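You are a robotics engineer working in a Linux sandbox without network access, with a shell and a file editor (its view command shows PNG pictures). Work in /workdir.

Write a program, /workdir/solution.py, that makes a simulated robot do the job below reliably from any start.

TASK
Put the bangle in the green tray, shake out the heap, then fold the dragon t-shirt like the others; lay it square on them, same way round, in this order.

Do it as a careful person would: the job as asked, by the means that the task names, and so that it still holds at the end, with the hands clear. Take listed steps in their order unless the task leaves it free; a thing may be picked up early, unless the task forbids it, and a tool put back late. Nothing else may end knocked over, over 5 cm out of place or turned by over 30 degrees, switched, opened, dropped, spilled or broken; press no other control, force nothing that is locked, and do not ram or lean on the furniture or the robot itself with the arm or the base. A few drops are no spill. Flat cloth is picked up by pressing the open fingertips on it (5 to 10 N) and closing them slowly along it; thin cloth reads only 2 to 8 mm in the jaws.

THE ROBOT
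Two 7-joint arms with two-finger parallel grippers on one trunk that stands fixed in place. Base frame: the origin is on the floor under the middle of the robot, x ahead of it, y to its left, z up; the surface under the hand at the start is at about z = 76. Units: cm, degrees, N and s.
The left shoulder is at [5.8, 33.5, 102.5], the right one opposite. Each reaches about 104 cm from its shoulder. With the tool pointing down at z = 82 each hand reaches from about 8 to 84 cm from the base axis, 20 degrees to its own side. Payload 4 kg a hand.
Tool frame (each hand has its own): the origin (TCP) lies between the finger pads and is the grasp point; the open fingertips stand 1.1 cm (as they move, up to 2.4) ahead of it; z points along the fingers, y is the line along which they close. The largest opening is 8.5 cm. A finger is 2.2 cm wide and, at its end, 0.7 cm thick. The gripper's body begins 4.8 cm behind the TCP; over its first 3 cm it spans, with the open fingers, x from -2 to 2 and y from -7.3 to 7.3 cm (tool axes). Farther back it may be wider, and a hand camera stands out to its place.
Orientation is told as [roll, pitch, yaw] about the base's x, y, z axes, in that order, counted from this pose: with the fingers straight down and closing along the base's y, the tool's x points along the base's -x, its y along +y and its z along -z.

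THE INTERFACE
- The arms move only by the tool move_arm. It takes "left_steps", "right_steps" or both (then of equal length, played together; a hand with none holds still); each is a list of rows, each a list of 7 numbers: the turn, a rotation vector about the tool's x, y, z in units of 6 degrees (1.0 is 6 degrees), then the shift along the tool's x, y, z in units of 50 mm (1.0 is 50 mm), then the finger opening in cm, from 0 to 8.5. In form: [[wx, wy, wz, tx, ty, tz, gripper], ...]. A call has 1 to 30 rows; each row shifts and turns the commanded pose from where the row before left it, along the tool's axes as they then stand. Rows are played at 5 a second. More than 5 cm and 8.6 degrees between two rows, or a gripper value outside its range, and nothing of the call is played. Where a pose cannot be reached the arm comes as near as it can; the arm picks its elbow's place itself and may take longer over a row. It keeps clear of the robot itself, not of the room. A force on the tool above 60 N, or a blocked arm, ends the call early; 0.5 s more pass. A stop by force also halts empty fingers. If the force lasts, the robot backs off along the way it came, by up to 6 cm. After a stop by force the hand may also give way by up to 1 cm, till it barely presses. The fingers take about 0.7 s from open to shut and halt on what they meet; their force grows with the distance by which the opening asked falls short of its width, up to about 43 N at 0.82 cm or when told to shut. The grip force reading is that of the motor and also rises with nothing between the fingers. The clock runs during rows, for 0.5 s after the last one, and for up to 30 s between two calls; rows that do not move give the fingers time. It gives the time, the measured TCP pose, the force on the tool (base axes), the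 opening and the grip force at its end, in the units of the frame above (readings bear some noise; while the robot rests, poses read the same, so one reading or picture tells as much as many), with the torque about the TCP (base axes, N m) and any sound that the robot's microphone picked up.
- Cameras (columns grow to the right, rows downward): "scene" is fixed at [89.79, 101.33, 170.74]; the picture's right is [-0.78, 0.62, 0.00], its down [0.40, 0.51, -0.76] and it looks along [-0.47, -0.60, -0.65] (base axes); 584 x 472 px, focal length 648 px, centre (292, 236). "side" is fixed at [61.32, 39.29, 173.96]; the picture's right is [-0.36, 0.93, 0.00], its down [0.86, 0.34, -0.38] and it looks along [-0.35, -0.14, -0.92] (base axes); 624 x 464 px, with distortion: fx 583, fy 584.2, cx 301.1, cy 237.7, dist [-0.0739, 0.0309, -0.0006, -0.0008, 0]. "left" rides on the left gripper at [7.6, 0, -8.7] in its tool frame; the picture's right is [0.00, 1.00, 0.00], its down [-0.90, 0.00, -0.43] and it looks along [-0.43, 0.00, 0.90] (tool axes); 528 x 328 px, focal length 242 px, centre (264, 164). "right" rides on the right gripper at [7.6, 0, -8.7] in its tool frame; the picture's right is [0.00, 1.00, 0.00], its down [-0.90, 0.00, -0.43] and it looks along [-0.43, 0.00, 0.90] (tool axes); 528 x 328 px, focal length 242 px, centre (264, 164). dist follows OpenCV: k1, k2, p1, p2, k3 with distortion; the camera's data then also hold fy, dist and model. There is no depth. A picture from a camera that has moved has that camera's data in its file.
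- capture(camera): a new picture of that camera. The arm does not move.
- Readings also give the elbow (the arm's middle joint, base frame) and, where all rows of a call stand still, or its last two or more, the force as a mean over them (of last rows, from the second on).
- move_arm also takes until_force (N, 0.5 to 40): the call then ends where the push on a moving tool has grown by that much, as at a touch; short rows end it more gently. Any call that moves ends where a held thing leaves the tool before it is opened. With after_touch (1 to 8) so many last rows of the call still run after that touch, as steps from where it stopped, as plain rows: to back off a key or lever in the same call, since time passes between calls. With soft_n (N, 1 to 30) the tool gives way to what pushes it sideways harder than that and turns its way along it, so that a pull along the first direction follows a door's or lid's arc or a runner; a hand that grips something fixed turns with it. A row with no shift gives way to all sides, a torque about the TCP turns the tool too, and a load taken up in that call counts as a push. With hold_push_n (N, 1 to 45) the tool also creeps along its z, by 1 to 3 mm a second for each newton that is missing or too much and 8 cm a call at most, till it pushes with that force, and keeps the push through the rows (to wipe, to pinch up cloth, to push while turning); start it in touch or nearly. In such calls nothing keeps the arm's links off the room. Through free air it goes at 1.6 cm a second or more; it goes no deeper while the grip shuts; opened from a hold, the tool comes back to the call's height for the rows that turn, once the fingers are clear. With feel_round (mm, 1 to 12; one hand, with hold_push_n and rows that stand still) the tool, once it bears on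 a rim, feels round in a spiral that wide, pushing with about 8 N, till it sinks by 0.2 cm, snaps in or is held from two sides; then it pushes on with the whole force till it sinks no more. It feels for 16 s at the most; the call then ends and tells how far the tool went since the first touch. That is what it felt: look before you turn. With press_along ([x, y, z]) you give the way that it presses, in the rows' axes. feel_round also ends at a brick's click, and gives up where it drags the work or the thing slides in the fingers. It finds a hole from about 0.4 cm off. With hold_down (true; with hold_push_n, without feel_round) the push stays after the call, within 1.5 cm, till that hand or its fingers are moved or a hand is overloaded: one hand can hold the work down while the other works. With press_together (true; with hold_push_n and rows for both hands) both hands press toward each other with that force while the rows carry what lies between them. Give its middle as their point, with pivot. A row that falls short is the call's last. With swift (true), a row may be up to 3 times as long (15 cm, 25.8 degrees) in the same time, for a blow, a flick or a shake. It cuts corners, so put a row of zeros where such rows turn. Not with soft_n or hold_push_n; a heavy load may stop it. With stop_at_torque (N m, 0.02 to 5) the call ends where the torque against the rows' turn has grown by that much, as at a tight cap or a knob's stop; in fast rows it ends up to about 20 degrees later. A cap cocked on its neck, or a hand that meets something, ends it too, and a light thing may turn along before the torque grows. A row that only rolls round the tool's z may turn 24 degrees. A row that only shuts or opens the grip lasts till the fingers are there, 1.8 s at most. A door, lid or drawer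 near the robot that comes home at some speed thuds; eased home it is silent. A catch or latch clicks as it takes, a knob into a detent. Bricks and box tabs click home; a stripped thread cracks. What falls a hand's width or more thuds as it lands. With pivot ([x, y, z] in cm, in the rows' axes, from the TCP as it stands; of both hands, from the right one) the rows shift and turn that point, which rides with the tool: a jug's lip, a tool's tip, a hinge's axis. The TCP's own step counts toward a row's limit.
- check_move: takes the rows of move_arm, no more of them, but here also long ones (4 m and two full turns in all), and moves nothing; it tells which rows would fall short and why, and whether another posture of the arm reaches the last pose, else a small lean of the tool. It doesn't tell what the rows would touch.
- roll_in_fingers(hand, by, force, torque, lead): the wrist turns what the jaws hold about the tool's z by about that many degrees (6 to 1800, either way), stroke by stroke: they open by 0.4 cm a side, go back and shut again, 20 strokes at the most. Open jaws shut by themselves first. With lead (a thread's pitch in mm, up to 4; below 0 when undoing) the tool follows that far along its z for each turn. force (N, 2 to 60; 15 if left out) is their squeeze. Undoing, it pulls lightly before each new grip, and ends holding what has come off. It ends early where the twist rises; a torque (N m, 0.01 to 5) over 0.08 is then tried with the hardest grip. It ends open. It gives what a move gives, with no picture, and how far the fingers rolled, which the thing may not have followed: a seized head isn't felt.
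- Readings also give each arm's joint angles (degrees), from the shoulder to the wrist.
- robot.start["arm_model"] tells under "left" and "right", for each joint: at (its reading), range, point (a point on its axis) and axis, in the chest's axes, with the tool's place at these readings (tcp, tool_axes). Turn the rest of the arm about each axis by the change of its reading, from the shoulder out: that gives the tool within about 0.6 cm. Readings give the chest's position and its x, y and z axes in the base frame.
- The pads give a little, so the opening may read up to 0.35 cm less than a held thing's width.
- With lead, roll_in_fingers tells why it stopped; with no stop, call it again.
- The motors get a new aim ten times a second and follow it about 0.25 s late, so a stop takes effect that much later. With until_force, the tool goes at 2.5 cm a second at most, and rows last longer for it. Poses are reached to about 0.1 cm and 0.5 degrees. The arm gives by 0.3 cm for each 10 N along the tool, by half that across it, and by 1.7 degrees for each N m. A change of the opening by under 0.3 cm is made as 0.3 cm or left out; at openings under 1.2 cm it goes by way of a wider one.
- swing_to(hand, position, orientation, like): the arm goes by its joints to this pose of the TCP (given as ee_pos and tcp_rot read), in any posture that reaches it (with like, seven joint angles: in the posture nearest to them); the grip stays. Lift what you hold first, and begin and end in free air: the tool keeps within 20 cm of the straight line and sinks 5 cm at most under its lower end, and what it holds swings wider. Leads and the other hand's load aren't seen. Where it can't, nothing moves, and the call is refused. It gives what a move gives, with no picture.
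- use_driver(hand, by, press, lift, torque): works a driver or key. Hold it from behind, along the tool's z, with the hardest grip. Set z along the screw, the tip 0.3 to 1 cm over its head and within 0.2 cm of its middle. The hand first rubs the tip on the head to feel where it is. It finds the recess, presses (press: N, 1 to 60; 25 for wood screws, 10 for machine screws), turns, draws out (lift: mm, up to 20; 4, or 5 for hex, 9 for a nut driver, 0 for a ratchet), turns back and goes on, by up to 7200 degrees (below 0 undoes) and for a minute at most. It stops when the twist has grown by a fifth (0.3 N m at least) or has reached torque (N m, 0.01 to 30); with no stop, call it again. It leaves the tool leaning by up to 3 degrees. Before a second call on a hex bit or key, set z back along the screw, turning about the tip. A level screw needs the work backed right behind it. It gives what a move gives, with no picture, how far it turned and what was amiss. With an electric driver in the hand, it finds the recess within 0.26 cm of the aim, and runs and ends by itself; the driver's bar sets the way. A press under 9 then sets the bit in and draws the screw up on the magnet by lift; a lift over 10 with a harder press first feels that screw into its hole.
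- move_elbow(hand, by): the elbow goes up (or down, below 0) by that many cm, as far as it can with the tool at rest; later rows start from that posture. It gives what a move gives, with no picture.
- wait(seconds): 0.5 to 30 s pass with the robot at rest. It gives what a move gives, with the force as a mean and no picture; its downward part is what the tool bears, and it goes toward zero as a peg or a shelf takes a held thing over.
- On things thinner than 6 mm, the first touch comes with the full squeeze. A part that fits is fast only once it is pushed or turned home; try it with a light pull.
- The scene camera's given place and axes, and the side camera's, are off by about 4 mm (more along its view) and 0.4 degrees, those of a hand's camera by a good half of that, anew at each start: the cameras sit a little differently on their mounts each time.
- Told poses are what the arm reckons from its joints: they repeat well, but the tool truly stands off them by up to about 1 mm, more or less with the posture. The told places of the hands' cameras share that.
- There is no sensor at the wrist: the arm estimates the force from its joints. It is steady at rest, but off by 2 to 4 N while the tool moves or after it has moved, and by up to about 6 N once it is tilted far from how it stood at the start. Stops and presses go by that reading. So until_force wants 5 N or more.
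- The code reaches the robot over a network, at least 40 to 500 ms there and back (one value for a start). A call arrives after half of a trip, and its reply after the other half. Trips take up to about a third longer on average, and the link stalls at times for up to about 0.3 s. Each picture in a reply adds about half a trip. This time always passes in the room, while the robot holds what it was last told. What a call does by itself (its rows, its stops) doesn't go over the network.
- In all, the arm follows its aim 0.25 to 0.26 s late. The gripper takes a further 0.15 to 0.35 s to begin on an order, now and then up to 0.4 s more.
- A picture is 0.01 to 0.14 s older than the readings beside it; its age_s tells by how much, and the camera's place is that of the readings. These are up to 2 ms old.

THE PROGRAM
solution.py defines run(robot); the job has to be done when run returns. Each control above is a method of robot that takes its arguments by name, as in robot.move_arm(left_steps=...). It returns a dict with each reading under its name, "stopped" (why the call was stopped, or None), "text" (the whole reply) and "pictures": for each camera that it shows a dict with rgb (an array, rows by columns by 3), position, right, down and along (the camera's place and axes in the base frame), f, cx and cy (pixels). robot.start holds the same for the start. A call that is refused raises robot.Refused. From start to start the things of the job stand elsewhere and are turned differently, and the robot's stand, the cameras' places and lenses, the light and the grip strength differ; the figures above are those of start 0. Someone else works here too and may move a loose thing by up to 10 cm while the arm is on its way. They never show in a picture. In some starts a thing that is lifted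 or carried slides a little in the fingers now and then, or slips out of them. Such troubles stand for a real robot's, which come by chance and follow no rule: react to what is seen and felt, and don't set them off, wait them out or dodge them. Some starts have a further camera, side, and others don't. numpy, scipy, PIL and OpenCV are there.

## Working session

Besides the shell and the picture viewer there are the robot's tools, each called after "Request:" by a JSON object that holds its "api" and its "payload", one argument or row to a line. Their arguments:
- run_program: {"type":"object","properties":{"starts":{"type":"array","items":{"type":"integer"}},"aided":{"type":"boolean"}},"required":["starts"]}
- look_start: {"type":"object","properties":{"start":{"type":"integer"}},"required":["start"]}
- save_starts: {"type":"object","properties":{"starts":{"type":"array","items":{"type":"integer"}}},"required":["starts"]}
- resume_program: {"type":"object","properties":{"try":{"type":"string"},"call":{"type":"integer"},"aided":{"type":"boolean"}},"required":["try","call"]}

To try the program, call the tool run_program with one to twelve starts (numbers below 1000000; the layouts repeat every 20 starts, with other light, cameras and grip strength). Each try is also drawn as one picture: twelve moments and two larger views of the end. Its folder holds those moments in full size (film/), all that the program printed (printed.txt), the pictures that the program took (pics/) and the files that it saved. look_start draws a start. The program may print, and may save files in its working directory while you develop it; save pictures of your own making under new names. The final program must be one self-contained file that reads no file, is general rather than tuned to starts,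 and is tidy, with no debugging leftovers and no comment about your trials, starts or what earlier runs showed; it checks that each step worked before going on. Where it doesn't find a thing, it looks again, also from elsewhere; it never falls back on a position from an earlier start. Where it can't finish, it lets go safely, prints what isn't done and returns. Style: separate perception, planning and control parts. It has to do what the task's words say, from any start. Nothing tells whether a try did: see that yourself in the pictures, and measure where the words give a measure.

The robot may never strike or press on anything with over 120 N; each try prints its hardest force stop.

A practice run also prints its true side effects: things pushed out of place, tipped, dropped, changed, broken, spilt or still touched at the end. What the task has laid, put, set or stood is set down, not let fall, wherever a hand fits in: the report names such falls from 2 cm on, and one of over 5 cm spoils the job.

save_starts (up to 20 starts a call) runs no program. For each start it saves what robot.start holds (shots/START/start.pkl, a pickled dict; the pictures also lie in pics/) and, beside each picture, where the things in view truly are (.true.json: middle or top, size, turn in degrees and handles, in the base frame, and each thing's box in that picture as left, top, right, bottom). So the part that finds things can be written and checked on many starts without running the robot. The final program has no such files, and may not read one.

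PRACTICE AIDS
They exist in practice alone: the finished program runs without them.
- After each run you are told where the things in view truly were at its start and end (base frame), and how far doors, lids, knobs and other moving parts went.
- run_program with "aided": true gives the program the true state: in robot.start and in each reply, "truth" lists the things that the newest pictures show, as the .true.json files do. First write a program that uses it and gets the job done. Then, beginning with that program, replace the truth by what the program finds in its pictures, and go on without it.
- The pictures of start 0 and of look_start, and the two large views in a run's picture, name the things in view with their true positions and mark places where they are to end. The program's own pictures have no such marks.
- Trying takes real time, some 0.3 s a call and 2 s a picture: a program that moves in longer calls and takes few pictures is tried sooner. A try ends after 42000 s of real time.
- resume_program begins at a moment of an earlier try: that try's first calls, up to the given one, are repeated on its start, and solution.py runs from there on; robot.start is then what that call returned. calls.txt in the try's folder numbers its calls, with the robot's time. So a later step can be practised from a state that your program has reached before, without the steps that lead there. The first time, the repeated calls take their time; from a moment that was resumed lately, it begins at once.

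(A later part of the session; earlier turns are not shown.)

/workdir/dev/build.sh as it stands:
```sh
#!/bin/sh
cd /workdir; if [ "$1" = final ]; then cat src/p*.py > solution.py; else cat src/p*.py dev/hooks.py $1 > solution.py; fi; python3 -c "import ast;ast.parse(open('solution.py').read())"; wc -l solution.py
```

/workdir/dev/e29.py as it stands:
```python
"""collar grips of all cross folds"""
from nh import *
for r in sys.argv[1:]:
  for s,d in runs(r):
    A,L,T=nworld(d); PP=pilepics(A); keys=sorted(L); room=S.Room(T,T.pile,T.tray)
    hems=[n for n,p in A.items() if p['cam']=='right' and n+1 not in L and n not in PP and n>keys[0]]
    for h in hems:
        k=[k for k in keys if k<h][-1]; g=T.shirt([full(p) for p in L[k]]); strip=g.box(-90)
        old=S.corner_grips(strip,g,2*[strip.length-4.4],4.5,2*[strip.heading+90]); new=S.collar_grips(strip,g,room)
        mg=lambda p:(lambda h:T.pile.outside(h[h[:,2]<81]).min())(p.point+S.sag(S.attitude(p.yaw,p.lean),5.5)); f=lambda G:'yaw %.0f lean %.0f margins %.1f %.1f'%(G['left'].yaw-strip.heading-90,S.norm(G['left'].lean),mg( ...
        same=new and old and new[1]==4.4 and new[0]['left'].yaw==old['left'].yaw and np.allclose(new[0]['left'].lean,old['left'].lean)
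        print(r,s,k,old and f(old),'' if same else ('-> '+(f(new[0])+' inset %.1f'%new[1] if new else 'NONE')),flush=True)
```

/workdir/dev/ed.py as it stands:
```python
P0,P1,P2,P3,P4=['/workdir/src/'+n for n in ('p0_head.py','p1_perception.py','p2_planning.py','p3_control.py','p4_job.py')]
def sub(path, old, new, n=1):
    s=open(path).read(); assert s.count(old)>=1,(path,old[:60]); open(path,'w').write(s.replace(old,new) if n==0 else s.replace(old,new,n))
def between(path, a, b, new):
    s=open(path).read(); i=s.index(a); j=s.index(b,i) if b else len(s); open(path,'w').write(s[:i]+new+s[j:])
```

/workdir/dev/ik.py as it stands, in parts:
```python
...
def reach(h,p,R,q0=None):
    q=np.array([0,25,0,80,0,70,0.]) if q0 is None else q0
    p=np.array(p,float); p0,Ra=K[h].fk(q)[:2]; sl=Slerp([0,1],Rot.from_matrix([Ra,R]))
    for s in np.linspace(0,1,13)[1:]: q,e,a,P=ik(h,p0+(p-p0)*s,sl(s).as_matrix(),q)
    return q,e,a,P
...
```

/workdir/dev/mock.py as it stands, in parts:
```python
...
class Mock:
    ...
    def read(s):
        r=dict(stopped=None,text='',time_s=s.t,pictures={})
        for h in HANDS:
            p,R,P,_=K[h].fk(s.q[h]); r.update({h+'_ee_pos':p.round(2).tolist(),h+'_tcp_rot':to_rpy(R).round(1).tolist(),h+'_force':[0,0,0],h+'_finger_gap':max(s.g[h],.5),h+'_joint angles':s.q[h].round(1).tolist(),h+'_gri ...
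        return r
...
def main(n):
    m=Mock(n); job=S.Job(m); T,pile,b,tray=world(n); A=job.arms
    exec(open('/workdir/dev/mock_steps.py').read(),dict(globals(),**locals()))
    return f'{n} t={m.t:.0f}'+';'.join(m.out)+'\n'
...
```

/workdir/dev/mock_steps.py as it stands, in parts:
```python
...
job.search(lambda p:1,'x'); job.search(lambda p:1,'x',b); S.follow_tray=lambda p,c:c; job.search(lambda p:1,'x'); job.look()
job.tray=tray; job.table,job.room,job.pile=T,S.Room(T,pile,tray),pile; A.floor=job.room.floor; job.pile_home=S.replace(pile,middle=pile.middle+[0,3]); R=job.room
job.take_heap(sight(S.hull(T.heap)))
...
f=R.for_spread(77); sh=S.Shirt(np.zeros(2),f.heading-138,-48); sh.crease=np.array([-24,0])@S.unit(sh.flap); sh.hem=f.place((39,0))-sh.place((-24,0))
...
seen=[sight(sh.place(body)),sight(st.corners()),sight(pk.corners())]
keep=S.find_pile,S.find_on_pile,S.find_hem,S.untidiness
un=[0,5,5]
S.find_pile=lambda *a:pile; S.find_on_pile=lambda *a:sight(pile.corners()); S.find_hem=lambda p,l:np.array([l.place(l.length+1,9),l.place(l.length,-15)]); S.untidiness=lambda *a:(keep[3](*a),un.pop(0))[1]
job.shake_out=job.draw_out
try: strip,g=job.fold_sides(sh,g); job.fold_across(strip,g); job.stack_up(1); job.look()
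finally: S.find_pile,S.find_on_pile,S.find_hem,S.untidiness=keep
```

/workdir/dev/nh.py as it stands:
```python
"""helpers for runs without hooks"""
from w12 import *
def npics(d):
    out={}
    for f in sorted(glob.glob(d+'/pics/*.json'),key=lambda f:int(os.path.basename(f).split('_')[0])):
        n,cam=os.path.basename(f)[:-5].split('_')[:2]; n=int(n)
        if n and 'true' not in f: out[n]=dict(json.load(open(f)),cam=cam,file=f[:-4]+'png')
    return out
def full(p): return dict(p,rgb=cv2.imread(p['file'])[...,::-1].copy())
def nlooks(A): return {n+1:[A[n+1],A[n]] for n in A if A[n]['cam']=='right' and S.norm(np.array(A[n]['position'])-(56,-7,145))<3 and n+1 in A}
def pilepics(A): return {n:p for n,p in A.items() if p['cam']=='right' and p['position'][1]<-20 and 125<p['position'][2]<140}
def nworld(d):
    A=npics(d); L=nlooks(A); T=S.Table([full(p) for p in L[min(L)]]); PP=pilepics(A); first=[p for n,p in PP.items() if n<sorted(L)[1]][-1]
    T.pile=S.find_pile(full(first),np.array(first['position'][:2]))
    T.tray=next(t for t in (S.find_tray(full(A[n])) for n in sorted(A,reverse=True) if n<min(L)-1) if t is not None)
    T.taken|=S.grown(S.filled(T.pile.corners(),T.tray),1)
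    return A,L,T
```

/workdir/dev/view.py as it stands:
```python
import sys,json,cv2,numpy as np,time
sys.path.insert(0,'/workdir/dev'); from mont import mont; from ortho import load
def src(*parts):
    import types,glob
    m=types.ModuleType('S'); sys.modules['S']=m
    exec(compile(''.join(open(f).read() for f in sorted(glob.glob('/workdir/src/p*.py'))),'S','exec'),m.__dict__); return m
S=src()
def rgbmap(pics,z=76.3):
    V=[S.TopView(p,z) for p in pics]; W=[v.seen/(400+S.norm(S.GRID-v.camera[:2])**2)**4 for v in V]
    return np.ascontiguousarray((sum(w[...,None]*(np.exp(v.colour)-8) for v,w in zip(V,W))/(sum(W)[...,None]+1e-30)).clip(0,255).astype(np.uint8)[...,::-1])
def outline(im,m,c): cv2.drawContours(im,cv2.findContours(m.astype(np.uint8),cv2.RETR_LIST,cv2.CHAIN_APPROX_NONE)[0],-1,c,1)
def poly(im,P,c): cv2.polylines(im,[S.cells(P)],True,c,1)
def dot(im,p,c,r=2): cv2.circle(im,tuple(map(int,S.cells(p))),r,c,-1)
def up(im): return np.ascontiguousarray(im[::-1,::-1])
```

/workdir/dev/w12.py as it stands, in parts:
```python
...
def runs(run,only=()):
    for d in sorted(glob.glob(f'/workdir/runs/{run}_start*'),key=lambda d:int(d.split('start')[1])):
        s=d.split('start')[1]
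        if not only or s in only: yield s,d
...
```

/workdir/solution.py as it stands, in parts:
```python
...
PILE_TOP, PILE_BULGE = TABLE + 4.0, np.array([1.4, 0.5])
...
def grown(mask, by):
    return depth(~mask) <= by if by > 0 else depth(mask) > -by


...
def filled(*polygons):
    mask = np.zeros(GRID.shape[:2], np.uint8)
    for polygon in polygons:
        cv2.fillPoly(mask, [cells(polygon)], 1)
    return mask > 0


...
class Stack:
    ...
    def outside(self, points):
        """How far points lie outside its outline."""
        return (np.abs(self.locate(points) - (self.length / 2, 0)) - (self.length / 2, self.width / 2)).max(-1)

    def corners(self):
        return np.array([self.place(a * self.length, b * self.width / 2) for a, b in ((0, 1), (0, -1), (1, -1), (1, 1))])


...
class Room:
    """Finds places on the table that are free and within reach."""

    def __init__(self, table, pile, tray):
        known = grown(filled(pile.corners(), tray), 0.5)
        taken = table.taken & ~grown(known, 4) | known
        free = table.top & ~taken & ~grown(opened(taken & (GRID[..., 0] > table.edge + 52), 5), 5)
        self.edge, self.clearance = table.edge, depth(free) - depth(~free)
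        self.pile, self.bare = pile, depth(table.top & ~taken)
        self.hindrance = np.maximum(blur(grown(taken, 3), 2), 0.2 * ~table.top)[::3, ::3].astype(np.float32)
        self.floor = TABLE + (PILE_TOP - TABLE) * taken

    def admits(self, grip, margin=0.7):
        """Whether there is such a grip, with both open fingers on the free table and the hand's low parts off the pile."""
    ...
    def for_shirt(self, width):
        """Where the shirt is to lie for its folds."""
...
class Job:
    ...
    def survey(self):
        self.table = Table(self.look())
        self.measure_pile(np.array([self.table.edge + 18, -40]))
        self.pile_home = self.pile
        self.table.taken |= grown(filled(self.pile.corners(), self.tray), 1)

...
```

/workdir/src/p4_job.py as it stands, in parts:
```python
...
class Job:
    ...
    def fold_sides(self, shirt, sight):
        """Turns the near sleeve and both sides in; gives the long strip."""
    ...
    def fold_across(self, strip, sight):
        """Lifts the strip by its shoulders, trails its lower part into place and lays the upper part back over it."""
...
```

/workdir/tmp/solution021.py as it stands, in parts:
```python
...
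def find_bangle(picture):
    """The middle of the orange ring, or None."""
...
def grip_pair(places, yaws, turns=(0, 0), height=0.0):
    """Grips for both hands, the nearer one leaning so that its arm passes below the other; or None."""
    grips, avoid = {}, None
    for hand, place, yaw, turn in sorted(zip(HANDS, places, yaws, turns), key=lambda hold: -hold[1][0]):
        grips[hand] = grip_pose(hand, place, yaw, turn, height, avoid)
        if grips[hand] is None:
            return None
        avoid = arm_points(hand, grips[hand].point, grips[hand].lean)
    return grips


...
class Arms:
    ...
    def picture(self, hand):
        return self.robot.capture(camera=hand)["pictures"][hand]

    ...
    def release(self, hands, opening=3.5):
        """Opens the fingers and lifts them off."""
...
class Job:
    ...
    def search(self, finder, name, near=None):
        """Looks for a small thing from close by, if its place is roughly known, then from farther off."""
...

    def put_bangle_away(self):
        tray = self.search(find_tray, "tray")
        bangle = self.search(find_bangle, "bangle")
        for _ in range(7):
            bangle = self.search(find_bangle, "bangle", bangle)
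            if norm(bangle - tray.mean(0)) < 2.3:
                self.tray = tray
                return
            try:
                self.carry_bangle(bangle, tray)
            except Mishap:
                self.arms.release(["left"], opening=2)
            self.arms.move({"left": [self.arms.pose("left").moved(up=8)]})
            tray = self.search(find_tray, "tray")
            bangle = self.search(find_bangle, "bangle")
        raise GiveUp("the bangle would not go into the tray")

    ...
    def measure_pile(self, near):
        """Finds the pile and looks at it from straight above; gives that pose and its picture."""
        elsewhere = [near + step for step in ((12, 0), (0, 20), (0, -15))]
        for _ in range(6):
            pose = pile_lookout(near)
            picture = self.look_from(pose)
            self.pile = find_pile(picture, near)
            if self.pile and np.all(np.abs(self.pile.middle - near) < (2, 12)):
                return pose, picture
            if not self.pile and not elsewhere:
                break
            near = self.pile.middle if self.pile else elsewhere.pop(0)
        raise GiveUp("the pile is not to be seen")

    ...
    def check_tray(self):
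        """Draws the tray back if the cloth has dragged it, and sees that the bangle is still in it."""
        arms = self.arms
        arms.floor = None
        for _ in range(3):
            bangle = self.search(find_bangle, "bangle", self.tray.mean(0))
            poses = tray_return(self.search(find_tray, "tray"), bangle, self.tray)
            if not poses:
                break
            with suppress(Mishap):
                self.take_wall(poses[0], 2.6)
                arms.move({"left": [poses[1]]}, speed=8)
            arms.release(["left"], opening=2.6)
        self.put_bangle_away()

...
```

```bash
cd /workdir/dev; python3 - <<'EOF'
s=open('mock_steps.py').read()
s=s.replace("job.table,job.room,job.pile=T,","job.tray=tray; job.table,job.room,job.pile=T,")
s=s.replace("strip,g=job.fold_sides(sh,g)\nkeep=S.find_pile,S.find_on_pile,S.find_hem,S.untidiness\n","keep=S.find_pile,S.find_on_pile,S.find_hem,S.untidiness\n")
s=s.replace("try: job.fold_across(strip,g);","try: strip,g=job.fold_sides(sh,g); job.fold_across(strip,g);")
open('mock_steps.py','w').write(s)
EOF
python3 mock.py | cut -c1-330
```

```text
0 t=279  head -103 sleeve 15
1 t=280  head -105 sleeve 15; LEAN stack_up.undo
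2 t=279  head -103 sleeve 11
3 t=279  head -111 sleeve 13
4 t=269  head -107 sleeve None
5 t=279  head -103 sleeve 15
6 t=280  head -103 sleeve 15; LEAN stack_up.undo
7 t=272  head -89 sleeve None
8 t=276  head -93 sleeve None
9 t=279  head -103 sleeve 15
10 t=279  head -101 sleeve 15; LEAN stack_up.undo
11 t=279  head -113 sleeve 15; LEAN stack_up.undo
12 t=277  head -87 sleeve None
13 t=272  head -87 sleeve None
14 t=273  head -91 sleeve None
15 t=279  head -113 sleeve 11
16 t=280  head -103 sleeve 15; LEAN stack_up.undo
17 t=272  head -85 sleeve None
18 t=272  head -85 sleeve None
19 t=285  head -101 sleeve 15
```

```bash
cd /workdir/dev; python3 - <<'EOF'
from ed import *
sub(P4,'''    def put_bangle_away(self):
        tray = self.search(find_tray, "tray")
        bangle = self.search(find_bangle, "bangle", None if self.tray is None else tray.mean(0))
''','''    def put_bangle_away(self, near=None):
        tray = self.search(find_tray, "tray")
        bangle = self.search(find_bangle, "bangle", near)
''')
sub(P4,'''            arms.release(["left"], opening=2.6)
        self.put_bangle_away()''','''            arms.release(["left"], opening=2.6)
        self.put_bangle_away(self.tray.mean(0))''')
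sub(P2,'''    """Grips for both hands, the nearer one leaning so that its arm passes below the other; or None."""''',
'''    """Grips for both hands, the nearer one leaning so that its arm passes below the other with room to spare; or None."""''')
sub(P4,'''        """Finds the pile and looks at it from straight above; gives that pose and its picture."""''',
'''        """Finds the pile, looks at it from straight above and maps the free room anew; gives that pose and its picture."""''')
EOF
sh build.sh final; python3 -m pyflakes ../solution.py 2>&1 | head; awk 'length>135' ../solution.py | wc -l
python3 - <<'EOF'
from nh import *
for r,s in (('020','104'),('020','113'),('021','128'),('021','132')):
    s,d=next(runs(r,[s])); A=npics(d)
    print(s,[(k,S.find_bangle(full(A[k]))) for k in sorted(A) if k<15])
EOF
diff ../tmp/solution021.py ../solution.py | head -150; python3 mock.py 12 14 3 | cut -c1-200
```

```text
1617 solution.py
python3.13: No module named pyflakes
1
104 [(6, array([51.7, 34. ])), (8, array([51.7, 33.9])), (11, array([51.9, 33.9])), (13, array([51.8, 33.7]))]
113 [(6, array([52.5, 38.1])), (8, array([52.5, 38.1])), (11, array([52.4, 38.2])), (13, array([52.5, 37.8]))]
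128 [(6, array([58.8, 44.8])), (8, array([58.7, 44.8])), (11, array([58.8, 44.7])), (13, array([58.7, 44.6]))]
132 [(6, array([55.7, 41. ])), (8, array([55.8, 41. ])), (11, array([55.9, 40.8])), (13, array([55.7, 40.9]))]
146c146,147
<     for patch in patches(opened(closed(view.seen & (view.redness > 0.18), 0.7), 1), 20):
---
>     discs = grown(ndimage.binary_fill_holes(grown(view.seen & (view.redness > 0.18), 1)), -1)
>     for patch in patches(opened(discs, 1), 20):
621c622
<     `avoid` are points of the other arm."""
---
>     `avoid` are points of the other arm and the distance to keep from them."""
628c629,630
<         fine &= KDTree(avoid).query(arm_points(hand, points, leans))[0].min(-1) > ARM_CLEARANCE + 3
---
>         other, distance = avoid
>         fine &= KDTree(other).query(arm_points(hand, points, leans))[0].min(-1) > distance
707,708c709,710
< def grip_pair(places, yaws, turns=(0, 0), height=0.0):
<     """Grips for both hands, the nearer one leaning so that its arm passes below the other; or None."""
---
> def grip_pair(places, yaws, turns=(0, 0), spare=3.0):
>     """Grips for both hands, the nearer one leaning so that its arm passes below the other with room to spare; or None."""
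711c713
<         grips[hand] = grip_pose(hand, place, yaw, turn, height, avoid)
---
>         grips[hand] = grip_pose(hand, place, yaw, turn, avoid=avoid)
714c716
<         avoid = arm_points(hand, grips[hand].point, grips[hand].lean)
---
>         avoid = arm_points(hand, grips[hand].point, grips[hand].lean), ARM_CLEARANCE + spare
762c764
<         self.bare = depth(table.top & ~taken)
---
>         self.pile, self.bare = pile, depth(table.top & ~taken)
766,768c768,774
<     def admits(self, grip):
<         """Whether there is such a grip, with both open fingers on the free table."""
<         return grip is not None and lookup(self.bare, grip.point[:2] + np.outer((-2.3, 0, 2.3), unit(grip.yaw + 90))).min() > 1.3
---
>     def admits(self, grip, margin=0.7):
>         """Whether there is such a grip, with both open fingers on the free table and the hand's low parts off the pile."""
>         if grip is None:
>             return False
>         hand = grip.point + sag(attitude(grip.yaw, grip.lean), 5.5)
>         return self.pile.outside(hand[hand[:, 2] < PILE_TOP + 1]).min() > margin \
>             and lookup(self.bare, grip.point[:2] + np.outer((-2.3, 0, 2.3), unit(grip.yaw + 90))).min() > 1.3
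942a949,966
> def corner_grips(stack, sight, alongs, inset, yaws, spare=3.0):
>     """Grips on the two corners at one end of a stack, with the left hand nearer to the robot; or None."""
>     near = np.sign(unit(stack.heading)[1]) * (stack.width / 2 - inset)
>     return grip_pair([sight.inside(stack.place(along, side * near), 1.5) for along, side in zip(alongs, (1, -1))], yaws, spare=spare)
> 
> 
> def collar_grips(strip, sight, room):
>     """Grips on the strip's shoulders and how far from its end they lie; or None.
> 
>     To keep off the pile, the left hand turns away from it; where that is not enough, both hands move inward."""
>     for inset, (turn, spare) in product(COLLAR_INSET[1] + np.array([0, 1.2, 2.4]), ((0, 3), (25, 1.5), (40, 1))):
>         yaws = strip.heading + 90 - turn, strip.heading + 90
>         grips = corner_grips(strip, sight, 2 * [strip.length - inset], COLLAR_INSET[0], yaws, spare)
>         if grips and all(room.admits(grip, 1.4) for grip in grips.values()):
>             return grips, inset
>     return None
> 
> 
1227c1251
<     def put_bangle_away(self):
---
>     def put_bangle_away(self, near=None):
1229c1253
<         bangle = self.search(find_bangle, "bangle")
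---
>         bangle = self.search(find_bangle, "bangle", near)
1241c1265
<             bangle = self.search(find_bangle, "bangle")
---
>             bangle = self.search(find_bangle, "bangle", tray.mean(0))
1285,1286d1308
<         self.room = Room(self.table, self.pile, self.tray)
<         self.arms.floor = self.room.floor
1289c1311
<         """Finds the pile and looks at it from straight above; gives that pose and its picture."""
---
>         """Finds the pile, looks at it from straight above and maps the free room anew; gives that pose and its picture."""
1295a1318,1319
>                 self.room = Room(self.table, self.pile, self.tray)
>                 self.arms.floor = self.room.floor
1470a1495
>         self.measure_pile(self.pile.middle)
1477,1484d1501
<     def corner_grips(self, stack, sight, alongs, inset, yaws):
<         """Grips on the two corners at one end of a stack, with the left hand nearer to the robot."""
<         near = np.sign(unit(stack.heading)[1]) * (stack.width / 2 - inset)
<         grips = grip_pair([sight.inside(stack.place(along, side * near), 1.5) for along, side in zip(alongs, (1, -1))], yaws)
<         if not grips:
<             raise Mishap("a corner is out of reach")
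<         return grips
< 
1495c1512,1515
<         grips = self.corner_grips(strip, sight, 2 * [strip.length - COLLAR_INSET[1]], COLLAR_INSET[0], 2 * [strip.heading + 90])
---
>         plan = collar_grips(strip, sight, self.room)
>         if not plan:
>             raise Mishap("the shoulders cannot be taken as they lie")
>         grips, inset = plan
1499c1519
<         top, hem = packet.length - COLLAR_INSET[1], SHIRT_LENGTH - packet.length - 0.5
---
>         top, hem = packet.length - inset, SHIRT_LENGTH - packet.length - 0.5
1511,1512c1531,1534
<         grips = self.corner_grips(packet, sight, (nearest_to_fold(self.pile), FOLD_INSET), CORNER_INSET,
<                                   (packet.heading, packet.heading + 90))
---
>         grips = corner_grips(packet, sight, (nearest_to_fold(self.pile), FOLD_INSET), CORNER_INSET,
>                              (packet.heading, packet.heading + 90))
>         if not grips:
>             raise Mishap("a corner is out of reach")
1576c1598
<         self.put_bangle_away()
---
>         self.put_bangle_away(self.tray.mean(0))
12 t=277  head -87 sleeve None
14 t=273  head -91 sleeve None
3 t=279  head -111 sleeve 13
```

```bash
cd /workdir/dev; python3 - <<'EOF'
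from ed import *
sub(P2,'''    """Finds places on the table that are free and within reach."""

    def __init__(self, table, pile, tray):
        known = grown(filled(pile.corners(), tray), 0.5)
''','''    """Finds places on the table that are free and within reach; `piles` are all places that the pile's garments may take up."""

    def __init__(self, table, piles, tray):
        known = grown(filled(tray, *(pile.corners() for pile in piles)), 0.5)
''')
sub(P2,'self.pile, self.bare = pile, depth','self.piles, self.bare = piles, depth')
sub(P2,'return self.pile.outside(hand[hand[:, 2] < PILE_TOP + 1]).min() > margin','return min(pile.outside(hand[hand[:, 2] < PILE_TOP + 1]).min() for pile in self.piles) > margin')
sub(P4,'''        self.pile_home = self.pile
''','')
sub(P4,'''                self.room = Room(self.table, self.pile, self.tray)
''','''                self.pile_home = self.pile_home or self.pile
                self.room = Room(self.table, (self.pile, self.pile_home), self.tray)
''')
EOF
sh build.sh final; sed -i 's/S.Room(T,pile,tray)/S.Room(T,[pile],tray)/' mock_steps.py; sed -i 's/S.Room(T,T.pile,T.tray)/S.Room(T,[T.pile],T.tray)/' e29.py
awk 'length>130' ../solution.py; sed -n '/def survey/,/def square_pile/p' ../solution.py; python3 mock.py | cut -c1-200; python3 e29.py 021 | grep -- '->'
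python3 - <<'EOF'
# survey on recorded pictures, through the job's own code
from nh import *
for s,d in runs('021',['132','134','121']):
    A=npics(d); L=nlooks(A); PP=pilepics(A); _,_,T=nworld(d)
    job=S.Job.__new__(S.Job); job.tray=T.tray; job.table=job.room=job.pile=job.pile_home=None
    job.arms=type('A',(),{})(); job.look=lambda:[full(p) for p in L[min(L)]]
    first=[p for n,p in PP.items() if n<sorted(L)[1]]
    job.look_from=lambda pose:full(first.pop(0) if len(first)>1 else first[0])
    job.survey(); f=job.room.for_shirt(job.pile.width); old=S.Room(T,[T.pile],T.tray).for_shirt(T.pile.width)
    print(s,job.pile,job.pile_home is job.pile,job.arms.floor.max(),f.hem,f.heading,old.hem,old.heading)
EOF
```

```text
1617 solution.py
    pale = cloth_at(view.seen & paler(view.colour, wood, (-0.15, 0.04)) & paler(view.colour - before.colour, wood, (0.1, -1)), pile)
        self.cloth, self.ink, self.seen = (cv2.resize(mask.astype(np.float32), None, fx=CELL, fy=CELL, interpolation=cv2.INTER_AREA)
    return [over(stack.place(-behind, 0), PILE_TOP - TABLE - 1.8, home.heading - 180) for stack, behind in ((pile, 3.5), (home, 0.7))]
    return grip_pair([sight.inside(stack.place(along, side * near), 1.5) for along, side in zip(alongs, (1, -1))], yaws, spare=spare)
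            steps[hand] = [(tip, rotation, opening) for tip, rotation in zip(self.above_floor(tips, rotations, opening), rotations)]
        self.arms.move({hand: [over(frame.place((side * span / 2, ahead)), height) for ahead, height in ((back + 2, 48), (-10, 7), (0, 1))]
    def survey(self):
        self.table = Table(self.look())
        self.measure_pile(np.array([self.table.edge + 18, -40]))
        self.table.taken |= grown(filled(self.pile.corners(), self.tray), 1)

    def measure_pile(self, near):
        """Finds the pile, looks at it from straight above and maps the free room anew; gives that pose and its picture."""
        elsewhere = [near + step for step in ((12, 0), (0, 20), (0, -15))]
        for _ in range(6):
            pose = pile_lookout(near)
            picture = self.look_from(pose)
            self.pile = find_pile(picture, near)
            if self.pile and np.all(np.abs(self.pile.middle - near) < (2, 12)):
                self.pile_home = self.pile_home or self.pile
                self.room = Room(self.table, (self.pile, self.pile_home), self.tray)
                self.arms.floor = self.room.floor
                return pose, picture
            if not self.pile and not elsewhere:
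                break
            near = self.pile.middle if self.pile else elsewhere.pop(0)
        raise GiveUp("the pile is not to be seen")

    def square_pile(self):
0 t=279  head -103 sleeve 15
1 t=280  head -105 sleeve 15; LEAN stack_up.undo
2 t=280  head -103 sleeve 11
3 t=279  head -111 sleeve 13
4 t=270  head -107 sleeve None
5 t=279  head -103 sleeve 15
6 t=279  head -103 sleeve 15; LEAN stack_up.undo
7 t=272  head -89 sleeve None
8 t=276  head -93 sleeve None
9 t=279  head -103 sleeve 15
10 t=279  head -101 sleeve 15; LEAN stack_up.undo
11 t=279  head -113 sleeve 15
12 t=277  head -87 sleeve None
13 t=272  head -87 sleeve None
14 t=273  head -91 sleeve None
15 t=279  head -113 sleeve 11
16 t=280  head -103 sleeve 15; LEAN stack_up.undo
17 ^^^^^^^^^^^^^^^^^^^^^^^^^^^^^^^^^^^^^^^ File "<string>", line 28, in <module> File "S", line 1514, in fold_across S.Mishap: the shoulders cannot be taken as they lie
18 t=272  head -85 sleeve None
19 t=285  head -101 sleeve 15

021 128 162 yaw -5 lean 51 margins 1.2 6.3 -> yaw -25 lean 42 margins 3.7 6.3 inset 4.4
021 132 56 None -> NONE
021 132 209 yaw -10 lean 61 margins -0.7 9.9 -> yaw -25 lean 51 margins 1.4 9.9 inset 4.4
021 132 811 yaw -10 lean 53 margins 0.3 9.6 -> yaw -25 lean 43 margins 2.3 9.6 inset 4.4
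021 132 811 yaw -10 lean 53 margins 0.3 9.6 -> yaw -25 lean 43 margins 2.3 9.6 inset 4.4
021 137 262 yaw -35 lean 48 margins 1.3 9.0 -> yaw -40 lean 41 margins 1.4 9.0 inset 4.4
021 138 164 yaw -45 lean 51 margins 1.2 10.9 -> yaw -45 lean 50 margins 2.2 10.9 inset 5.6
121 Stack(middle=array([ 40. , -47.3]), heading=np.float64(92.18057918548584), length=np.float64(36.23895467560163), width=np.float64(28.19479030206327)) True 80.0 [76. 49.] -105 [76. 49.] -105
132 Stack(middle=array([ 54.6, -31.3]), heading=np.float64(91.36767518520355), length=np.float64(36.00683986418471), width=np.float64(28.22007778499955)) True 80.0 [65. 55.] -87 [65. 55.] -87
134 Stack(middle=array([ 55. , -40.5]), heading=np.float64(91.52105724811554), length=np.float64(36.29719776725166), width=np.float64(28.266942614040882)) True 80.0 [67. 47.] -89 [67. 47.] -89
```

```bash
cd /workdir; sh dev/build.sh final; cp solution.py tmp/solution022.py; rm -rf tmp/src022; cp -r src tmp/src022; grep -n "print(\|open(\|truth" solution.py
```

```text
1617 solution.py
859:    if lies_open(shirt):
871:    preferred, twist = -1 if shirt.face_up or lies_open(shirt) else 1, hem_twist(shirt, sight)
884:def lies_open(shirt):
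933:    flat = shirt.misfit < 0.048 + 0.0008 * attempt and lies_open(shirt)
1616:            print(f"Not done: {undone} ({reason}).")
```

Request:
{"api": "run_program", "payload": {
  "starts": [140,143,144,148,149,150,151,152,153,154,157,158],
  "aided": false
}}

```text
start 140: the program ran to its end; ended at 671 s after 223 calls; force stops 0; side effects: none; picture: runs/022_start140/film.png
truly, at the start (base frame, cm): bangle middle [41.4, 37.2, 77.1], turned -179.0 degrees; bangle tray top [36.5, 56.5, 76.5], turned -107.0 degrees; dragon t-shirt middle [46.4, 10.1, 80.3], its own corners (two of the hem, then the upper outer ends) [[52.7, 19.8, 76.2], [47.8, 15.6, 76.1], [35.2, 17.0, 77.1], [44.2, 17.5, 76.1]], the middle of its top edge [40.4, 5.3, 78.3], 13% lying open; green tray middle [36.5, 56.5, 77.2], turned -107.0 degrees
truly, at the end (base frame, cm): bangle middle [36.4, 56.7, 77.6], turned 179.0 degrees; bangle tray top [36.5, 56.5, 76.5], turned -107.0 degrees; dragon t-shirt middle [40.4, -37.5, 81.2], its own corners (two of the hem, then the upper outer ends) [[37.9, -25.3, 80.7], [40.3, -26.2, 81.9], [41.6, -34.5, 82.5], [38.5, -36.6, 81.6]], the middle of its top edge [40.0, -18.1, 80.1], 29% lying open; green tray middle [36.5, 56.5, 77.2], turned -107.0 degrees; folded orange t-shirt middle [39.8, -35.3, 78.9], turned 1.0 degrees; folded green t-shirt middle [40.0, -34.5, 76.9], turned 0.0 degrees
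truly, parts that move: laptop lid turns from 0 (shut) to 125 (open) degrees: 110.1 at the start, 110.1 to 110.1 on the way, 110.1 at the end; lint roller's sticky roll turns from 0 (shut) to 360 (open) degrees: 0 at the start, 0 to 0 on the way, 0 at the end; iron heat dial turns from 0 (shut) to 270 (open) degrees: 0 at the start, 0 to 0 on the way, 0 at the end

start 143: the program ran to its end; ended at 433 s after 166 calls; force stops 0; side effects: none; picture: runs/022_start143/film.png
truly, at the start (base frame, cm): bangle middle [41.0, 24.8, 77.1], turned -82.0 degrees; bangle tray top [47.1, 46.7, 76.5], turned -56.0 degrees; dragon t-shirt middle [48.7, 0.5, 80.3], its own corners (two of the hem, then the upper outer ends) [[38.7, -5.2, 76.2], [44.9, -3.7, 76.1], [55.5, -10.7, 77.1], [47.2, -7.1, 76.1]], the middle of its top edge [56.3, 2.1, 78.3], 13% lying open; green tray middle [47.1, 46.7, 77.2], turned -56.0 degrees
truly, at the end (base frame, cm): bangle middle [46.6, 46.7, 77.6], turned -87.0 degrees; bangle tray top [47.1, 46.7, 76.5], turned -56.0 degrees; dragon t-shirt middle [45.4, -47.1, 81.3], its own corners (two of the hem, then the upper outer ends) [[40.1, -33.9, 81.2], [49.2, -34.2, 81.5], [44.6, -46.2, 82.5], [39.5, -45.6, 83.3]], the middle of its top edge [46.1, -28.4, 80.1], 28% lying open; green tray middle [47.1, 46.7, 77.2], turned -56.0 degrees; folded orange t-shirt middle [44.8, -45.3, 78.9], turned 1.0 degrees; folded green t-shirt middle [44.9, -44.5, 76.9], turned 0.0 degrees
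truly, parts that move: laptop lid turns from 0 (shut) to 125 (open) degrees: 110.1 at the start, 110.1 to 110.1 on the way, 110.1 at the end

start 144: the program ran to its end; ended at 318 s after 127 calls; force stops 0; side effects: none; picture: runs/022_start144/film.png
truly, at the start (base frame, cm): bangle middle [52.0, 33.5, 77.1], turned -34.0 degrees; bangle tray top [45.8, 52.0, 76.5], turned -84.0 degrees; dragon t-shirt middle [56.2, 4.3, 80.3], its own corners (two of the hem, then the upper outer ends) [[67.0, 8.4, 76.2], [60.6, 7.9, 76.1], [51.2, 16.4, 77.1], [58.8, 11.5, 76.1]], the middle of its top edge [48.5, 3.9, 78.3], 13% lying open; green tray middle [45.8, 52.0, 77.2], turned -84.0 degrees
truly, at the end (base frame, cm): bangle middle [45.8, 52.0, 77.6], turned -36.0 degrees; bangle tray top [45.8, 52.0, 76.5], turned -84.0 degrees; dragon t-shirt middle [49.2, -39.6, 81.3], its own corners (two of the hem, then the upper outer ends) [[46.0, -26.3, 80.5], [50.9, -25.3, 80.5], [47.3, -36.6, 81.3], [40.8, -38.1, 80.8]], the middle of its top edge [47.0, -21.3, 80.1], 28% lying open; green tray middle [45.8, 52.0, 77.2], turned -84.0 degrees; folded orange t-shirt middle [49.3, -38.8, 78.9], turned 2.0 degrees; folded green t-shirt middle [49.4, -38.0, 76.9], turned 1.0 degrees
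truly, parts that move: laptop lid turns from 0 (shut) to 125 (open) degrees: 110.1 at the start, 110.1 to 110.1 on the way, 110.1 at the end

start 148: the program ran to its end; ended at 321 s after 143 calls; force stops 0; side effects: none; picture: runs/022_start148/film.png
truly, at the start (base frame, cm): bangle middle [58.9, 44.7, 77.1], turned -161.0 degrees; bangle tray top [55.6, 68.0, 76.5], turned -99.0 degrees; dragon t-shirt middle [58.7, 15.4, 80.3], its own corners (two of the hem, then the upper outer ends) [[49.0, 9.0, 76.2], [55.2, 10.9, 76.1], [66.2, 4.6, 77.1], [57.7, 7.8, 76.1]], the middle of its top edge [66.1, 17.5, 78.3], 13% lying open; green tray middle [55.6, 68.0, 77.2], turned -99.0 degrees; folded orange t-shirt middle [54.7, -29.0, 78.9], turned 3.0 degrees
truly, at the end (base frame, cm): bangle middle [54.9, 68.3, 77.6], turned -156.0 degrees; bangle tray top [55.6, 68.0, 76.5], turned -99.0 degrees; dragon t-shirt middle [55.2, -30.7, 81.3], its own corners (two of the hem, then the upper outer ends) [[46.8, -18.0, 81.3], [54.9, -16.3, 80.8], [66.1, -28.0, 81.2], [44.9, -32.9, 81.0]], the middle of its top edge [54.0, -13.1, 80.1], 26% lying open; green tray middle [55.6, 68.0, 77.2], turned -99.0 degrees; folded orange t-shirt middle [54.7, -29.0, 78.9], turned 3.0 degrees; folded green t-shirt middle [54.7, -28.3, 76.9], turned 2.0 degrees
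truly, parts that move: laptop lid turns from 0 (shut) to 125 (open) degrees: 110.1 at the start, 110.1 to 110.1 on the way, 110.1 at the end

start 149: the program ran to its end; ended at 1394 s after 486 calls; force stops 0; side effects: none; picture: runs/022_start149/film.png
truly, at the start (base frame, cm): bangle middle [45.5, 31.7, 77.1], turned -83.0 degrees; bangle tray top [40.7, 48.7, 76.5], turned -106.0 degrees; dragon t-shirt middle [50.4, 6.3, 80.3], its own corners (two of the hem, then the upper outer ends) [[44.2, 16.0, 76.2], [46.0, 9.9, 76.1], [39.6, -1.0, 77.1], [42.8, 7.4, 76.1]], the middle of its top edge [52.4, -1.2, 78.3], 13% lying open; green tray middle [40.7, 48.7, 77.2], turned -106.0 degrees
truly, at the end (base frame, cm): bangle middle [40.3, 49.1, 77.6], turned -86.0 degrees; bangle tray top [40.7, 48.7, 76.5], turned -106.0 degrees; dragon t-shirt middle [45.6, -41.6, 81.3], its own corners (two of the hem, then the upper outer ends) [[45.7, -29.2, 81.5], [49.9, -26.5, 81.0], [54.6, -38.3, 81.2], [43.0, -41.9, 80.8]], the middle of its top edge [44.5, -23.7, 80.2], 28% lying open; green tray middle [40.7, 48.7, 77.2], turned -106.0 degrees; folded orange t-shirt middle [44.8, -40.4, 78.9], turned 1.0 degrees; folded green t-shirt middle [44.9, -39.5, 76.9], turned 0.0 degrees
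truly, parts that move: laptop lid turns from 0 (shut) to 125 (open) degrees: 110.1 at the start, 110.1 to 110.1 on the way, 110.1 at the end

start 150: the program ran to its end; ended at 1271 s after 464 calls; force stops 0; side effects: none; picture: runs/022_start150/film.png
truly, at the start (base frame, cm): bangle middle [40.0, 30.9, 77.1], turned -105.0 degrees; bangle tray top [30.8, 49.7, 76.5], turned -85.0 degrees; dragon t-shirt middle [45.3, 5.1, 80.1], its own corners (two of the hem, then the upper outer ends) [[47.9, -8.9, 76.2], [43.8, 4.3, 76.1], [56.2, 1.2, 76.3], [41.7, -4.7, 76.1]], the middle of its top edge [39.6, 17.9, 76.9], 13% lying open; green tray middle [30.8, 49.7, 77.2], turned -85.0 degrees
truly, at the end (base frame, cm): bangle middle [30.0, 49.7, 77.6], turned -109.0 degrees; bangle tray top [30.8, 49.7, 76.5], turned -85.0 degrees; dragon t-shirt middle [39.5, -42.7, 81.2], its own corners (two of the hem, then the upper outer ends) [[40.0, -30.4, 81.4], [44.1, -29.8, 81.3], [47.9, -37.5, 81.9], [31.7, -39.3, 80.9]], the middle of its top edge [40.6, -24.6, 80.1], 28% lying open; green tray middle [30.8, 49.7, 77.2], turned -85.0 degrees; folded orange t-shirt middle [39.2, -41.3, 78.9], turned 0.0 degrees; folded green t-shirt middle [39.6, -40.4, 76.9], turned -1.0 degrees
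truly, parts that move: laptop lid turns from 0 (shut) to 125 (open) degrees: 110.1 at the start, 110.1 to 110.1 on the way, 110.1 at the end; lint roller's sticky roll turns from 0 (shut) to 360 (open) degrees: 0 at the start, 0 to 0 on the way, 0 at the end

start 151: the program ran to its end; ended at 454 s after 166 calls; force stops 0; side effects: none; picture: runs/022_start151/film.png
truly, at the start (base frame, cm): bangle middle [42.7, 30.5, 77.1], turned 54.0 degrees; bangle tray top [39.7, 57.3, 76.5], turned -76.0 degrees; dragon t-shirt middle [44.6, 5.0, 80.1], its own corners (two of the hem, then the upper outer ends) [[49.5, 18.4, 76.2], [46.4, 4.9, 76.1], [37.3, 13.9, 76.3], [52.7, 11.7, 76.1]], the middle of its top edge [43.2, -8.8, 76.9], 13% lying open; green tray middle [39.7, 57.3, 77.2], turned -76.0 degrees
truly, at the end (base frame, cm): bangle middle [39.3, 57.2, 77.6], turned 54.0 degrees; bangle tray top [39.7, 57.3, 76.5], turned -76.0 degrees; dragon t-shirt middle [39.6, -42.3, 81.2], its own corners (two of the hem, then the upper outer ends) [[37.4, -31.5, 81.1], [39.2, -31.2, 81.4], [40.2, -38.4, 82.8], [32.9, -39.5, 83.2]], the middle of its top edge [40.2, -22.4, 80.1], 29% lying open; green tray middle [39.7, 57.3, 77.2], turned -76.0 degrees; folded orange t-shirt middle [39.8, -40.3, 78.9], turned 1.0 degrees; folded green t-shirt middle [39.9, -39.5, 76.9], turned 0.0 degrees
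truly, parts that move: laptop lid turns from 0 (shut) to 125 (open) degrees: 110.1 at the start, 110.1 to 110.1 on the way, 110.1 at the end; lint roller's sticky roll turns from 0 (shut) to 360 (open) degrees: 0 at the start, 0 to 0 on the way, 0 at the end

start 152: the program ran to its end; ended at 369 s after 150 calls; force stops 0; side effects: none; picture: runs/022_start152/film.png
truly, at the start (base frame, cm): bangle middle [55.9, 40.8, 77.1], turned -77.0 degrees; bangle tray top [54.0, 60.3, 76.5], turned -76.0 degrees; dragon t-shirt middle [59.7, 15.2, 80.1], its own corners (two of the hem, then the upper outer ends) [[70.4, 24.6, 76.2], [61.2, 14.3, 76.1], [57.5, 26.5, 76.3], [70.0, 17.1, 76.1]], the middle of its top edge [51.7, 3.7, 76.9], 13% lying open; green tray middle [54.0, 60.3, 77.2], turned -76.0 degrees; folded orange t-shirt middle [54.8, -30.3, 78.9], turned 1.0 degrees; folded green t-shirt middle [54.9, -29.5, 76.9], turned 0.0 degrees
truly, at the end (base frame, cm): bangle middle [53.6, 60.9, 77.6], turned -77.0 degrees; bangle tray top [54.0, 60.5, 76.5], turned -76.0 degrees; dragon t-shirt middle [55.5, -31.8, 81.4], its own corners (two of the hem, then the upper outer ends) [[54.3, -18.8, 81.3], [63.3, -18.8, 80.7], [68.2, -33.0, 82.3], [47.1, -25.7, 81.2]], the middle of its top edge [55.3, -13.2, 80.1], 28% lying open; green tray middle [54.0, 60.5, 77.2], turned -76.0 degrees; folded orange t-shirt middle [54.8, -30.3, 78.9], turned 1.0 degrees; folded green t-shirt middle [54.9, -29.5, 76.9], turned 0.0 degrees
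truly, parts that move: laptop lid turns from 0 (shut) to 125 (open) degrees: 110.1 at the start, 110.1 to 110.1 on the way, 110.1 at the end

start 153: the program ran to its end; ended at 520 s after 186 calls; force stops 0; side effects: none; picture: runs/022_start153/film.png
truly, at the start (base frame, cm): bangle middle [52.5, 37.5, 77.1], turned -148.0 degrees; bangle tray top [54.4, 57.7, 76.5], turned -90.0 degrees; dragon t-shirt middle [61.3, 9.5, 80.3], its own corners (two of the hem, then the upper outer ends) [[71.4, 15.1, 76.2], [65.1, 13.7, 76.1], [54.5, 20.7, 77.1], [62.8, 17.0, 76.1]], the middle of its top edge [53.7, 7.9, 78.3], 13% lying open; green tray middle [54.4, 57.7, 77.2], turned -90.0 degrees
truly, at the end (base frame, cm): bangle middle [54.0, 58.1, 77.6], turned -154.0 degrees; bangle tray top [54.4, 57.8, 76.5], turned -91.0 degrees; dragon t-shirt middle [55.2, -37.5, 81.4], its own corners (two of the hem, then the upper outer ends) [[53.8, -24.3, 81.1], [56.2, -25.4, 80.4], [61.1, -27.9, 81.9], [45.6, -37.0, 82.0]], the middle of its top edge [53.5, -18.8, 80.1], 27% lying open; green tray middle [54.4, 57.8, 77.2], turned -91.0 degrees; folded orange t-shirt middle [54.8, -35.3, 78.9], turned 1.0 degrees; folded green t-shirt middle [54.9, -34.5, 76.9], turned 0.0 degrees
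truly, parts that move: laptop lid turns from 0 (shut) to 125 (open) degrees: 110.1 at the start, 110.1 to 110.1 on the way, 110.1 at the end

start 154: the program ran to its end; ended at 882 s after 325 calls; force stops 0; side effects: none; picture: runs/022_start154/film.png
truly, at the start (base frame, cm): bangle middle [58.0, 29.4, 77.1], turned -168.0 degrees; bangle tray top [55.2, 55.8, 76.5], turned -91.0 degrees; dragon t-shirt middle [60.2, 5.3, 80.1], its own corners (two of the hem, then the upper outer ends) [[70.3, -4.7, 76.2], [59.4, 3.7, 76.1], [71.3, 8.3, 76.3], [62.9, -4.8, 76.1]], the middle of its top edge [48.2, 12.4, 76.9], 13% lying open; green tray middle [55.2, 55.8, 77.2], turned -91.0 degrees
truly, at the end (base frame, cm): bangle middle [55.2, 56.5, 77.6], turned -173.0 degrees; bangle tray top [55.1, 56.0, 76.5], turned -91.0 degrees; dragon t-shirt middle [55.4, -42.2, 81.3], its own corners (two of the hem, then the upper outer ends) [[54.2, -29.2, 81.3], [58.1, -31.1, 80.5], [61.5, -34.6, 80.8], [49.9, -46.6, 80.9]], the middle of its top edge [53.6, -22.8, 80.1], 28% lying open; green tray middle [55.1, 56.0, 77.2], turned -91.0 degrees; folded orange t-shirt middle [54.8, -40.3, 78.9], turned 1.0 degrees; folded green t-shirt middle [54.9, -39.5, 76.9], turned 0.0 degrees
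truly, parts that move: laptop lid turns from 0 (shut) to 125 (open) degrees: 110.1 at the start, 110.1 to 110.1 on the way, 110.1 at the end

start 157: the program ran to its end; ended at 396 s after 151 calls; force stops 0; side effects: none; picture: runs/022_start157/film.png
truly, at the start (base frame, cm): bangle middle [54.8, 28.9, 77.1], turned 83.0 degrees; bangle tray top [51.3, 48.0, 76.5], turned -79.0 degrees; dragon t-shirt middle [60.0, 0.4, 80.1], its own corners (two of the hem, then the upper outer ends) [[74.1, -1.5, 76.2], [60.3, -1.4, 76.1], [67.1, 9.4, 76.3], [68.2, -6.1, 76.1]], the middle of its top edge [46.1, -1.2, 76.9], 13% lying open; green tray middle [51.3, 48.0, 77.2], turned -79.0 degrees
truly, at the end (base frame, cm): bangle middle [51.1, 47.8, 77.6], turned 86.0 degrees; bangle tray top [51.6, 48.2, 76.5], turned -78.0 degrees; dragon t-shirt middle [55.4, -47.5, 81.4], its own corners (two of the hem, then the upper outer ends) [[57.4, -35.9, 81.5], [57.7, -34.2, 80.9], [60.0, -47.0, 80.9], [46.2, -43.3, 81.2]], the middle of its top edge [56.1, -29.0, 80.3], 27% lying open; green tray middle [51.6, 48.2, 77.2], turned -78.0 degrees; folded orange t-shirt middle [54.8, -45.3, 78.9], turned 1.0 degrees; folded green t-shirt middle [54.9, -44.5, 76.9], turned 0.0 degrees
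truly, parts that move: laptop lid turns from 0 (shut) to 125 (open) degrees: 110.1 at the start, 110.1 to 110.1 on the way, 110.1 at the end

start 158: the program ran to its end; ended at 942 s after 314 calls; force stops 0; side effects: none; picture: runs/022_start158/film.png
truly, at the start (base frame, cm): bangle middle [58.4, 25.7, 77.1], turned 75.0 degrees; bangle tray top [50.1, 43.4, 76.5], turned -77.0 degrees; dragon t-shirt middle [59.0, -5.9, 80.3], its own corners (two of the hem, then the upper outer ends) [[59.7, -17.5, 76.2], [61.1, -11.2, 76.1], [72.0, -4.7, 77.1], [65.2, -10.6, 76.1]], the middle of its top edge [60.9, 1.5, 78.3], 13% lying open; green tray middle [50.1, 43.4, 77.2], turned -77.0 degrees
truly, at the end (base frame, cm): bangle middle [49.6, 43.9, 77.6], turned 72.0 degrees; bangle tray top [50.1, 43.6, 76.5], turned -77.0 degrees; dragon t-shirt middle [56.8, -51.7, 81.4], its own corners (two of the hem, then the upper outer ends) [[56.4, -38.9, 81.5], [60.3, -40.5, 81.5], [66.7, -44.3, 80.8], [53.9, -46.9, 81.9]], the middle of its top edge [53.2, -34.0, 80.1], 28% lying open; green tray middle [50.1, 43.6, 77.2], turned -77.0 degrees; folded orange t-shirt middle [54.8, -50.3, 78.9], turned 1.0 degrees; folded green t-shirt middle [55.0, -49.5, 76.9], turned 0.0 degrees
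truly, parts that move: laptop lid turns from 0 (shut) to 125 (open) degrees: 110.1 at the start, 110.1 to 110.1 on the way, 110.1 at the end
```

```bash
cd /workdir/dev; cmp ../solution.py ../tmp/solution022.py && cmp ../solution.py ../runs/022_start140/solution.py && echo same; for d in ../runs/022_start*; do echo "$d: $(cat $d/printed.txt | head -3)"; done; cat n_onpile.py; LAST=1 python3 n_onpile.py 022 4
```

```text
same
../runs/022_start140: 
../runs/022_start143: 
../runs/022_start144: 
../runs/022_start148: 
../runs/022_start149: 
../runs/022_start150: 
../runs/022_start151: 
../runs/022_start152: 
../runs/022_start153: 
../runs/022_start154: 
../runs/022_start157: 
../runs/022_start158: 
"""n_onpile.py RUN COLS starts"""
from nh import *
ims=[];lab=[]; K=int(os.environ.get('K',11))
for s,d in runs(sys.argv[1],sys.argv[3:]):
    PP=pilepics(npics(d)); before=None; res=[]
    for n,p in PP.items():
        p=full(p); g=before and S.find_on_pile(before,p,pile)
        if not g or S.area(g.ink)<100:
            q=S.find_pile(p,np.array(p['position'][:2]))
            if q: before,pile=p,q
            continue
        im,to=framed([p],pile.middle,pile.heading,(-20,20),(-23,23),K,81.3,False); loc=lambda q:to((pile.locate(q)-(pile.length/2,0))[...,::-1])
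        cv2.polylines(im,[loc(pile.corners())],True,(255,0,0),1); f=S.follow_pile(p,pile)
        print(s,n,'pile %.1fx%.1f'%(pile.length,pile.width),*[f'{k} {v:.1f}' for k,v in S.flaws(g,pile).items()],'-> %.2f'%S.untidiness(g,pile),'drag %.1f %.2f'%(S.norm(f.middle-pile.middle),S.untidiness(g,f)))
        res.append((im,f'{s}:{n}'))
    for im,l in res[-1:] if os.environ.get('LAST') else res: ims.append(im); lab.append(l)
mont(ims,int(sys.argv[2]),'/workdir/tmp/m.png',None,lab)
140 257 pile 36.3x28.5 length 1.1 width 1.9 sides 0.5 layers 0.0 collar -0.5 print -3.3 ridges 1.1 place 1.3 -> 0.94 drag 0.6 0.94
143 193 pile 36.3x28.2 length 0.1 width -0.0 sides 0.5 layers 0.0 collar 0.2 print -0.6 ridges 0.3 place 0.8 -> 0.36 drag 0.2 0.36
144 147 pile 36.2x28.4 length -1.0 width 1.2 sides 0.3 layers 0.0 collar 0.2 print -1.7 ridges 0.8 place 1.0 -> 0.71 drag 0.0 0.71
148 165 pile 35.7x27.9 length -0.8 width 0.0 sides 0.4 layers 0.0 collar 0.2 print -1.7 ridges 1.5 place 0.6 -> 0.62 drag 0.0 0.62
149 155 pile 35.9x28.0 length -1.0 width 3.7 sides 0.4 layers 0.0 collar -0.8 print -2.5 ridges 1.4 place 2.2 -> 1.69 drag 0.2 1.69
149 414 pile 36.0x28.1 length -1.0 width 1.2 sides 0.8 layers 0.0 collar -1.5 print -4.5 ridges 1.4 place 1.0 -> 1.30 drag 0.7 1.30
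149 536 pile 36.0x28.0 length -0.8 width 1.9 sides 0.4 layers 0.0 collar 0.0 print -1.1 ridges 0.9 place 1.1 -> 0.88 drag 0.0 0.88
150 513 pile 36.1x28.5 length 0.7 width 0.5 sides 0.5 layers 0.0 collar -1.5 print -0.8 ridges 1.9 place 0.3 -> 0.75 drag 0.0 0.75
151 194 pile 36.3x28.5 length 1.4 width 1.1 sides 0.5 layers 0.0 collar -1.2 print -1.9 ridges 0.9 place 0.7 -> 0.98 drag 0.0 0.98
152 174 pile 36.0x28.2 length -0.1 width 0.5 sides 0.6 layers 0.0 collar -0.5 print 1.3 ridges 0.9 place 1.2 -> 0.55 drag 0.0 0.55
153 216 pile 35.9x28.2 length 0.0 width -0.7 sides 0.5 layers 0.0 collar 1.8 print -0.9 ridges 1.3 place 0.9 -> 0.70 drag 0.6 0.70
154 187 pile 35.9x28.2 length 0.5 width -0.4 sides 0.4 layers 0.0 collar -3.0 print -2.4 ridges 0.6 place 0.9 -> 1.20 drag 0.0 1.20
154 365 pile 35.9x28.2 length 0.0 width 1.2 sides 0.6 layers 0.0 collar 2.0 print -0.7 ridges 1.2 place 1.3 -> 0.80 drag 0.3 0.80
157 175 pile 36.0x28.2 length 0.6 width -0.8 sides 0.3 layers 0.0 collar -0.5 print -0.4 ridges 0.8 place 0.9 -> 0.44 drag 0.2 0.44
158 162 pile 36.3x28.3 length 2.0 width -1.6 sides 0.6 layers 0.0 collar -4.2 print -3.4 ridges 1.0 place 1.5 -> 1.70 drag 0.0 1.70
158 354 pile 36.3x28.4 length 0.7 width 2.1 sides 1.3 layers 0.0 collar 2.0 print -0.4 ridges 0.6 place 1.7 -> 0.95 drag 0.0 0.95
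```

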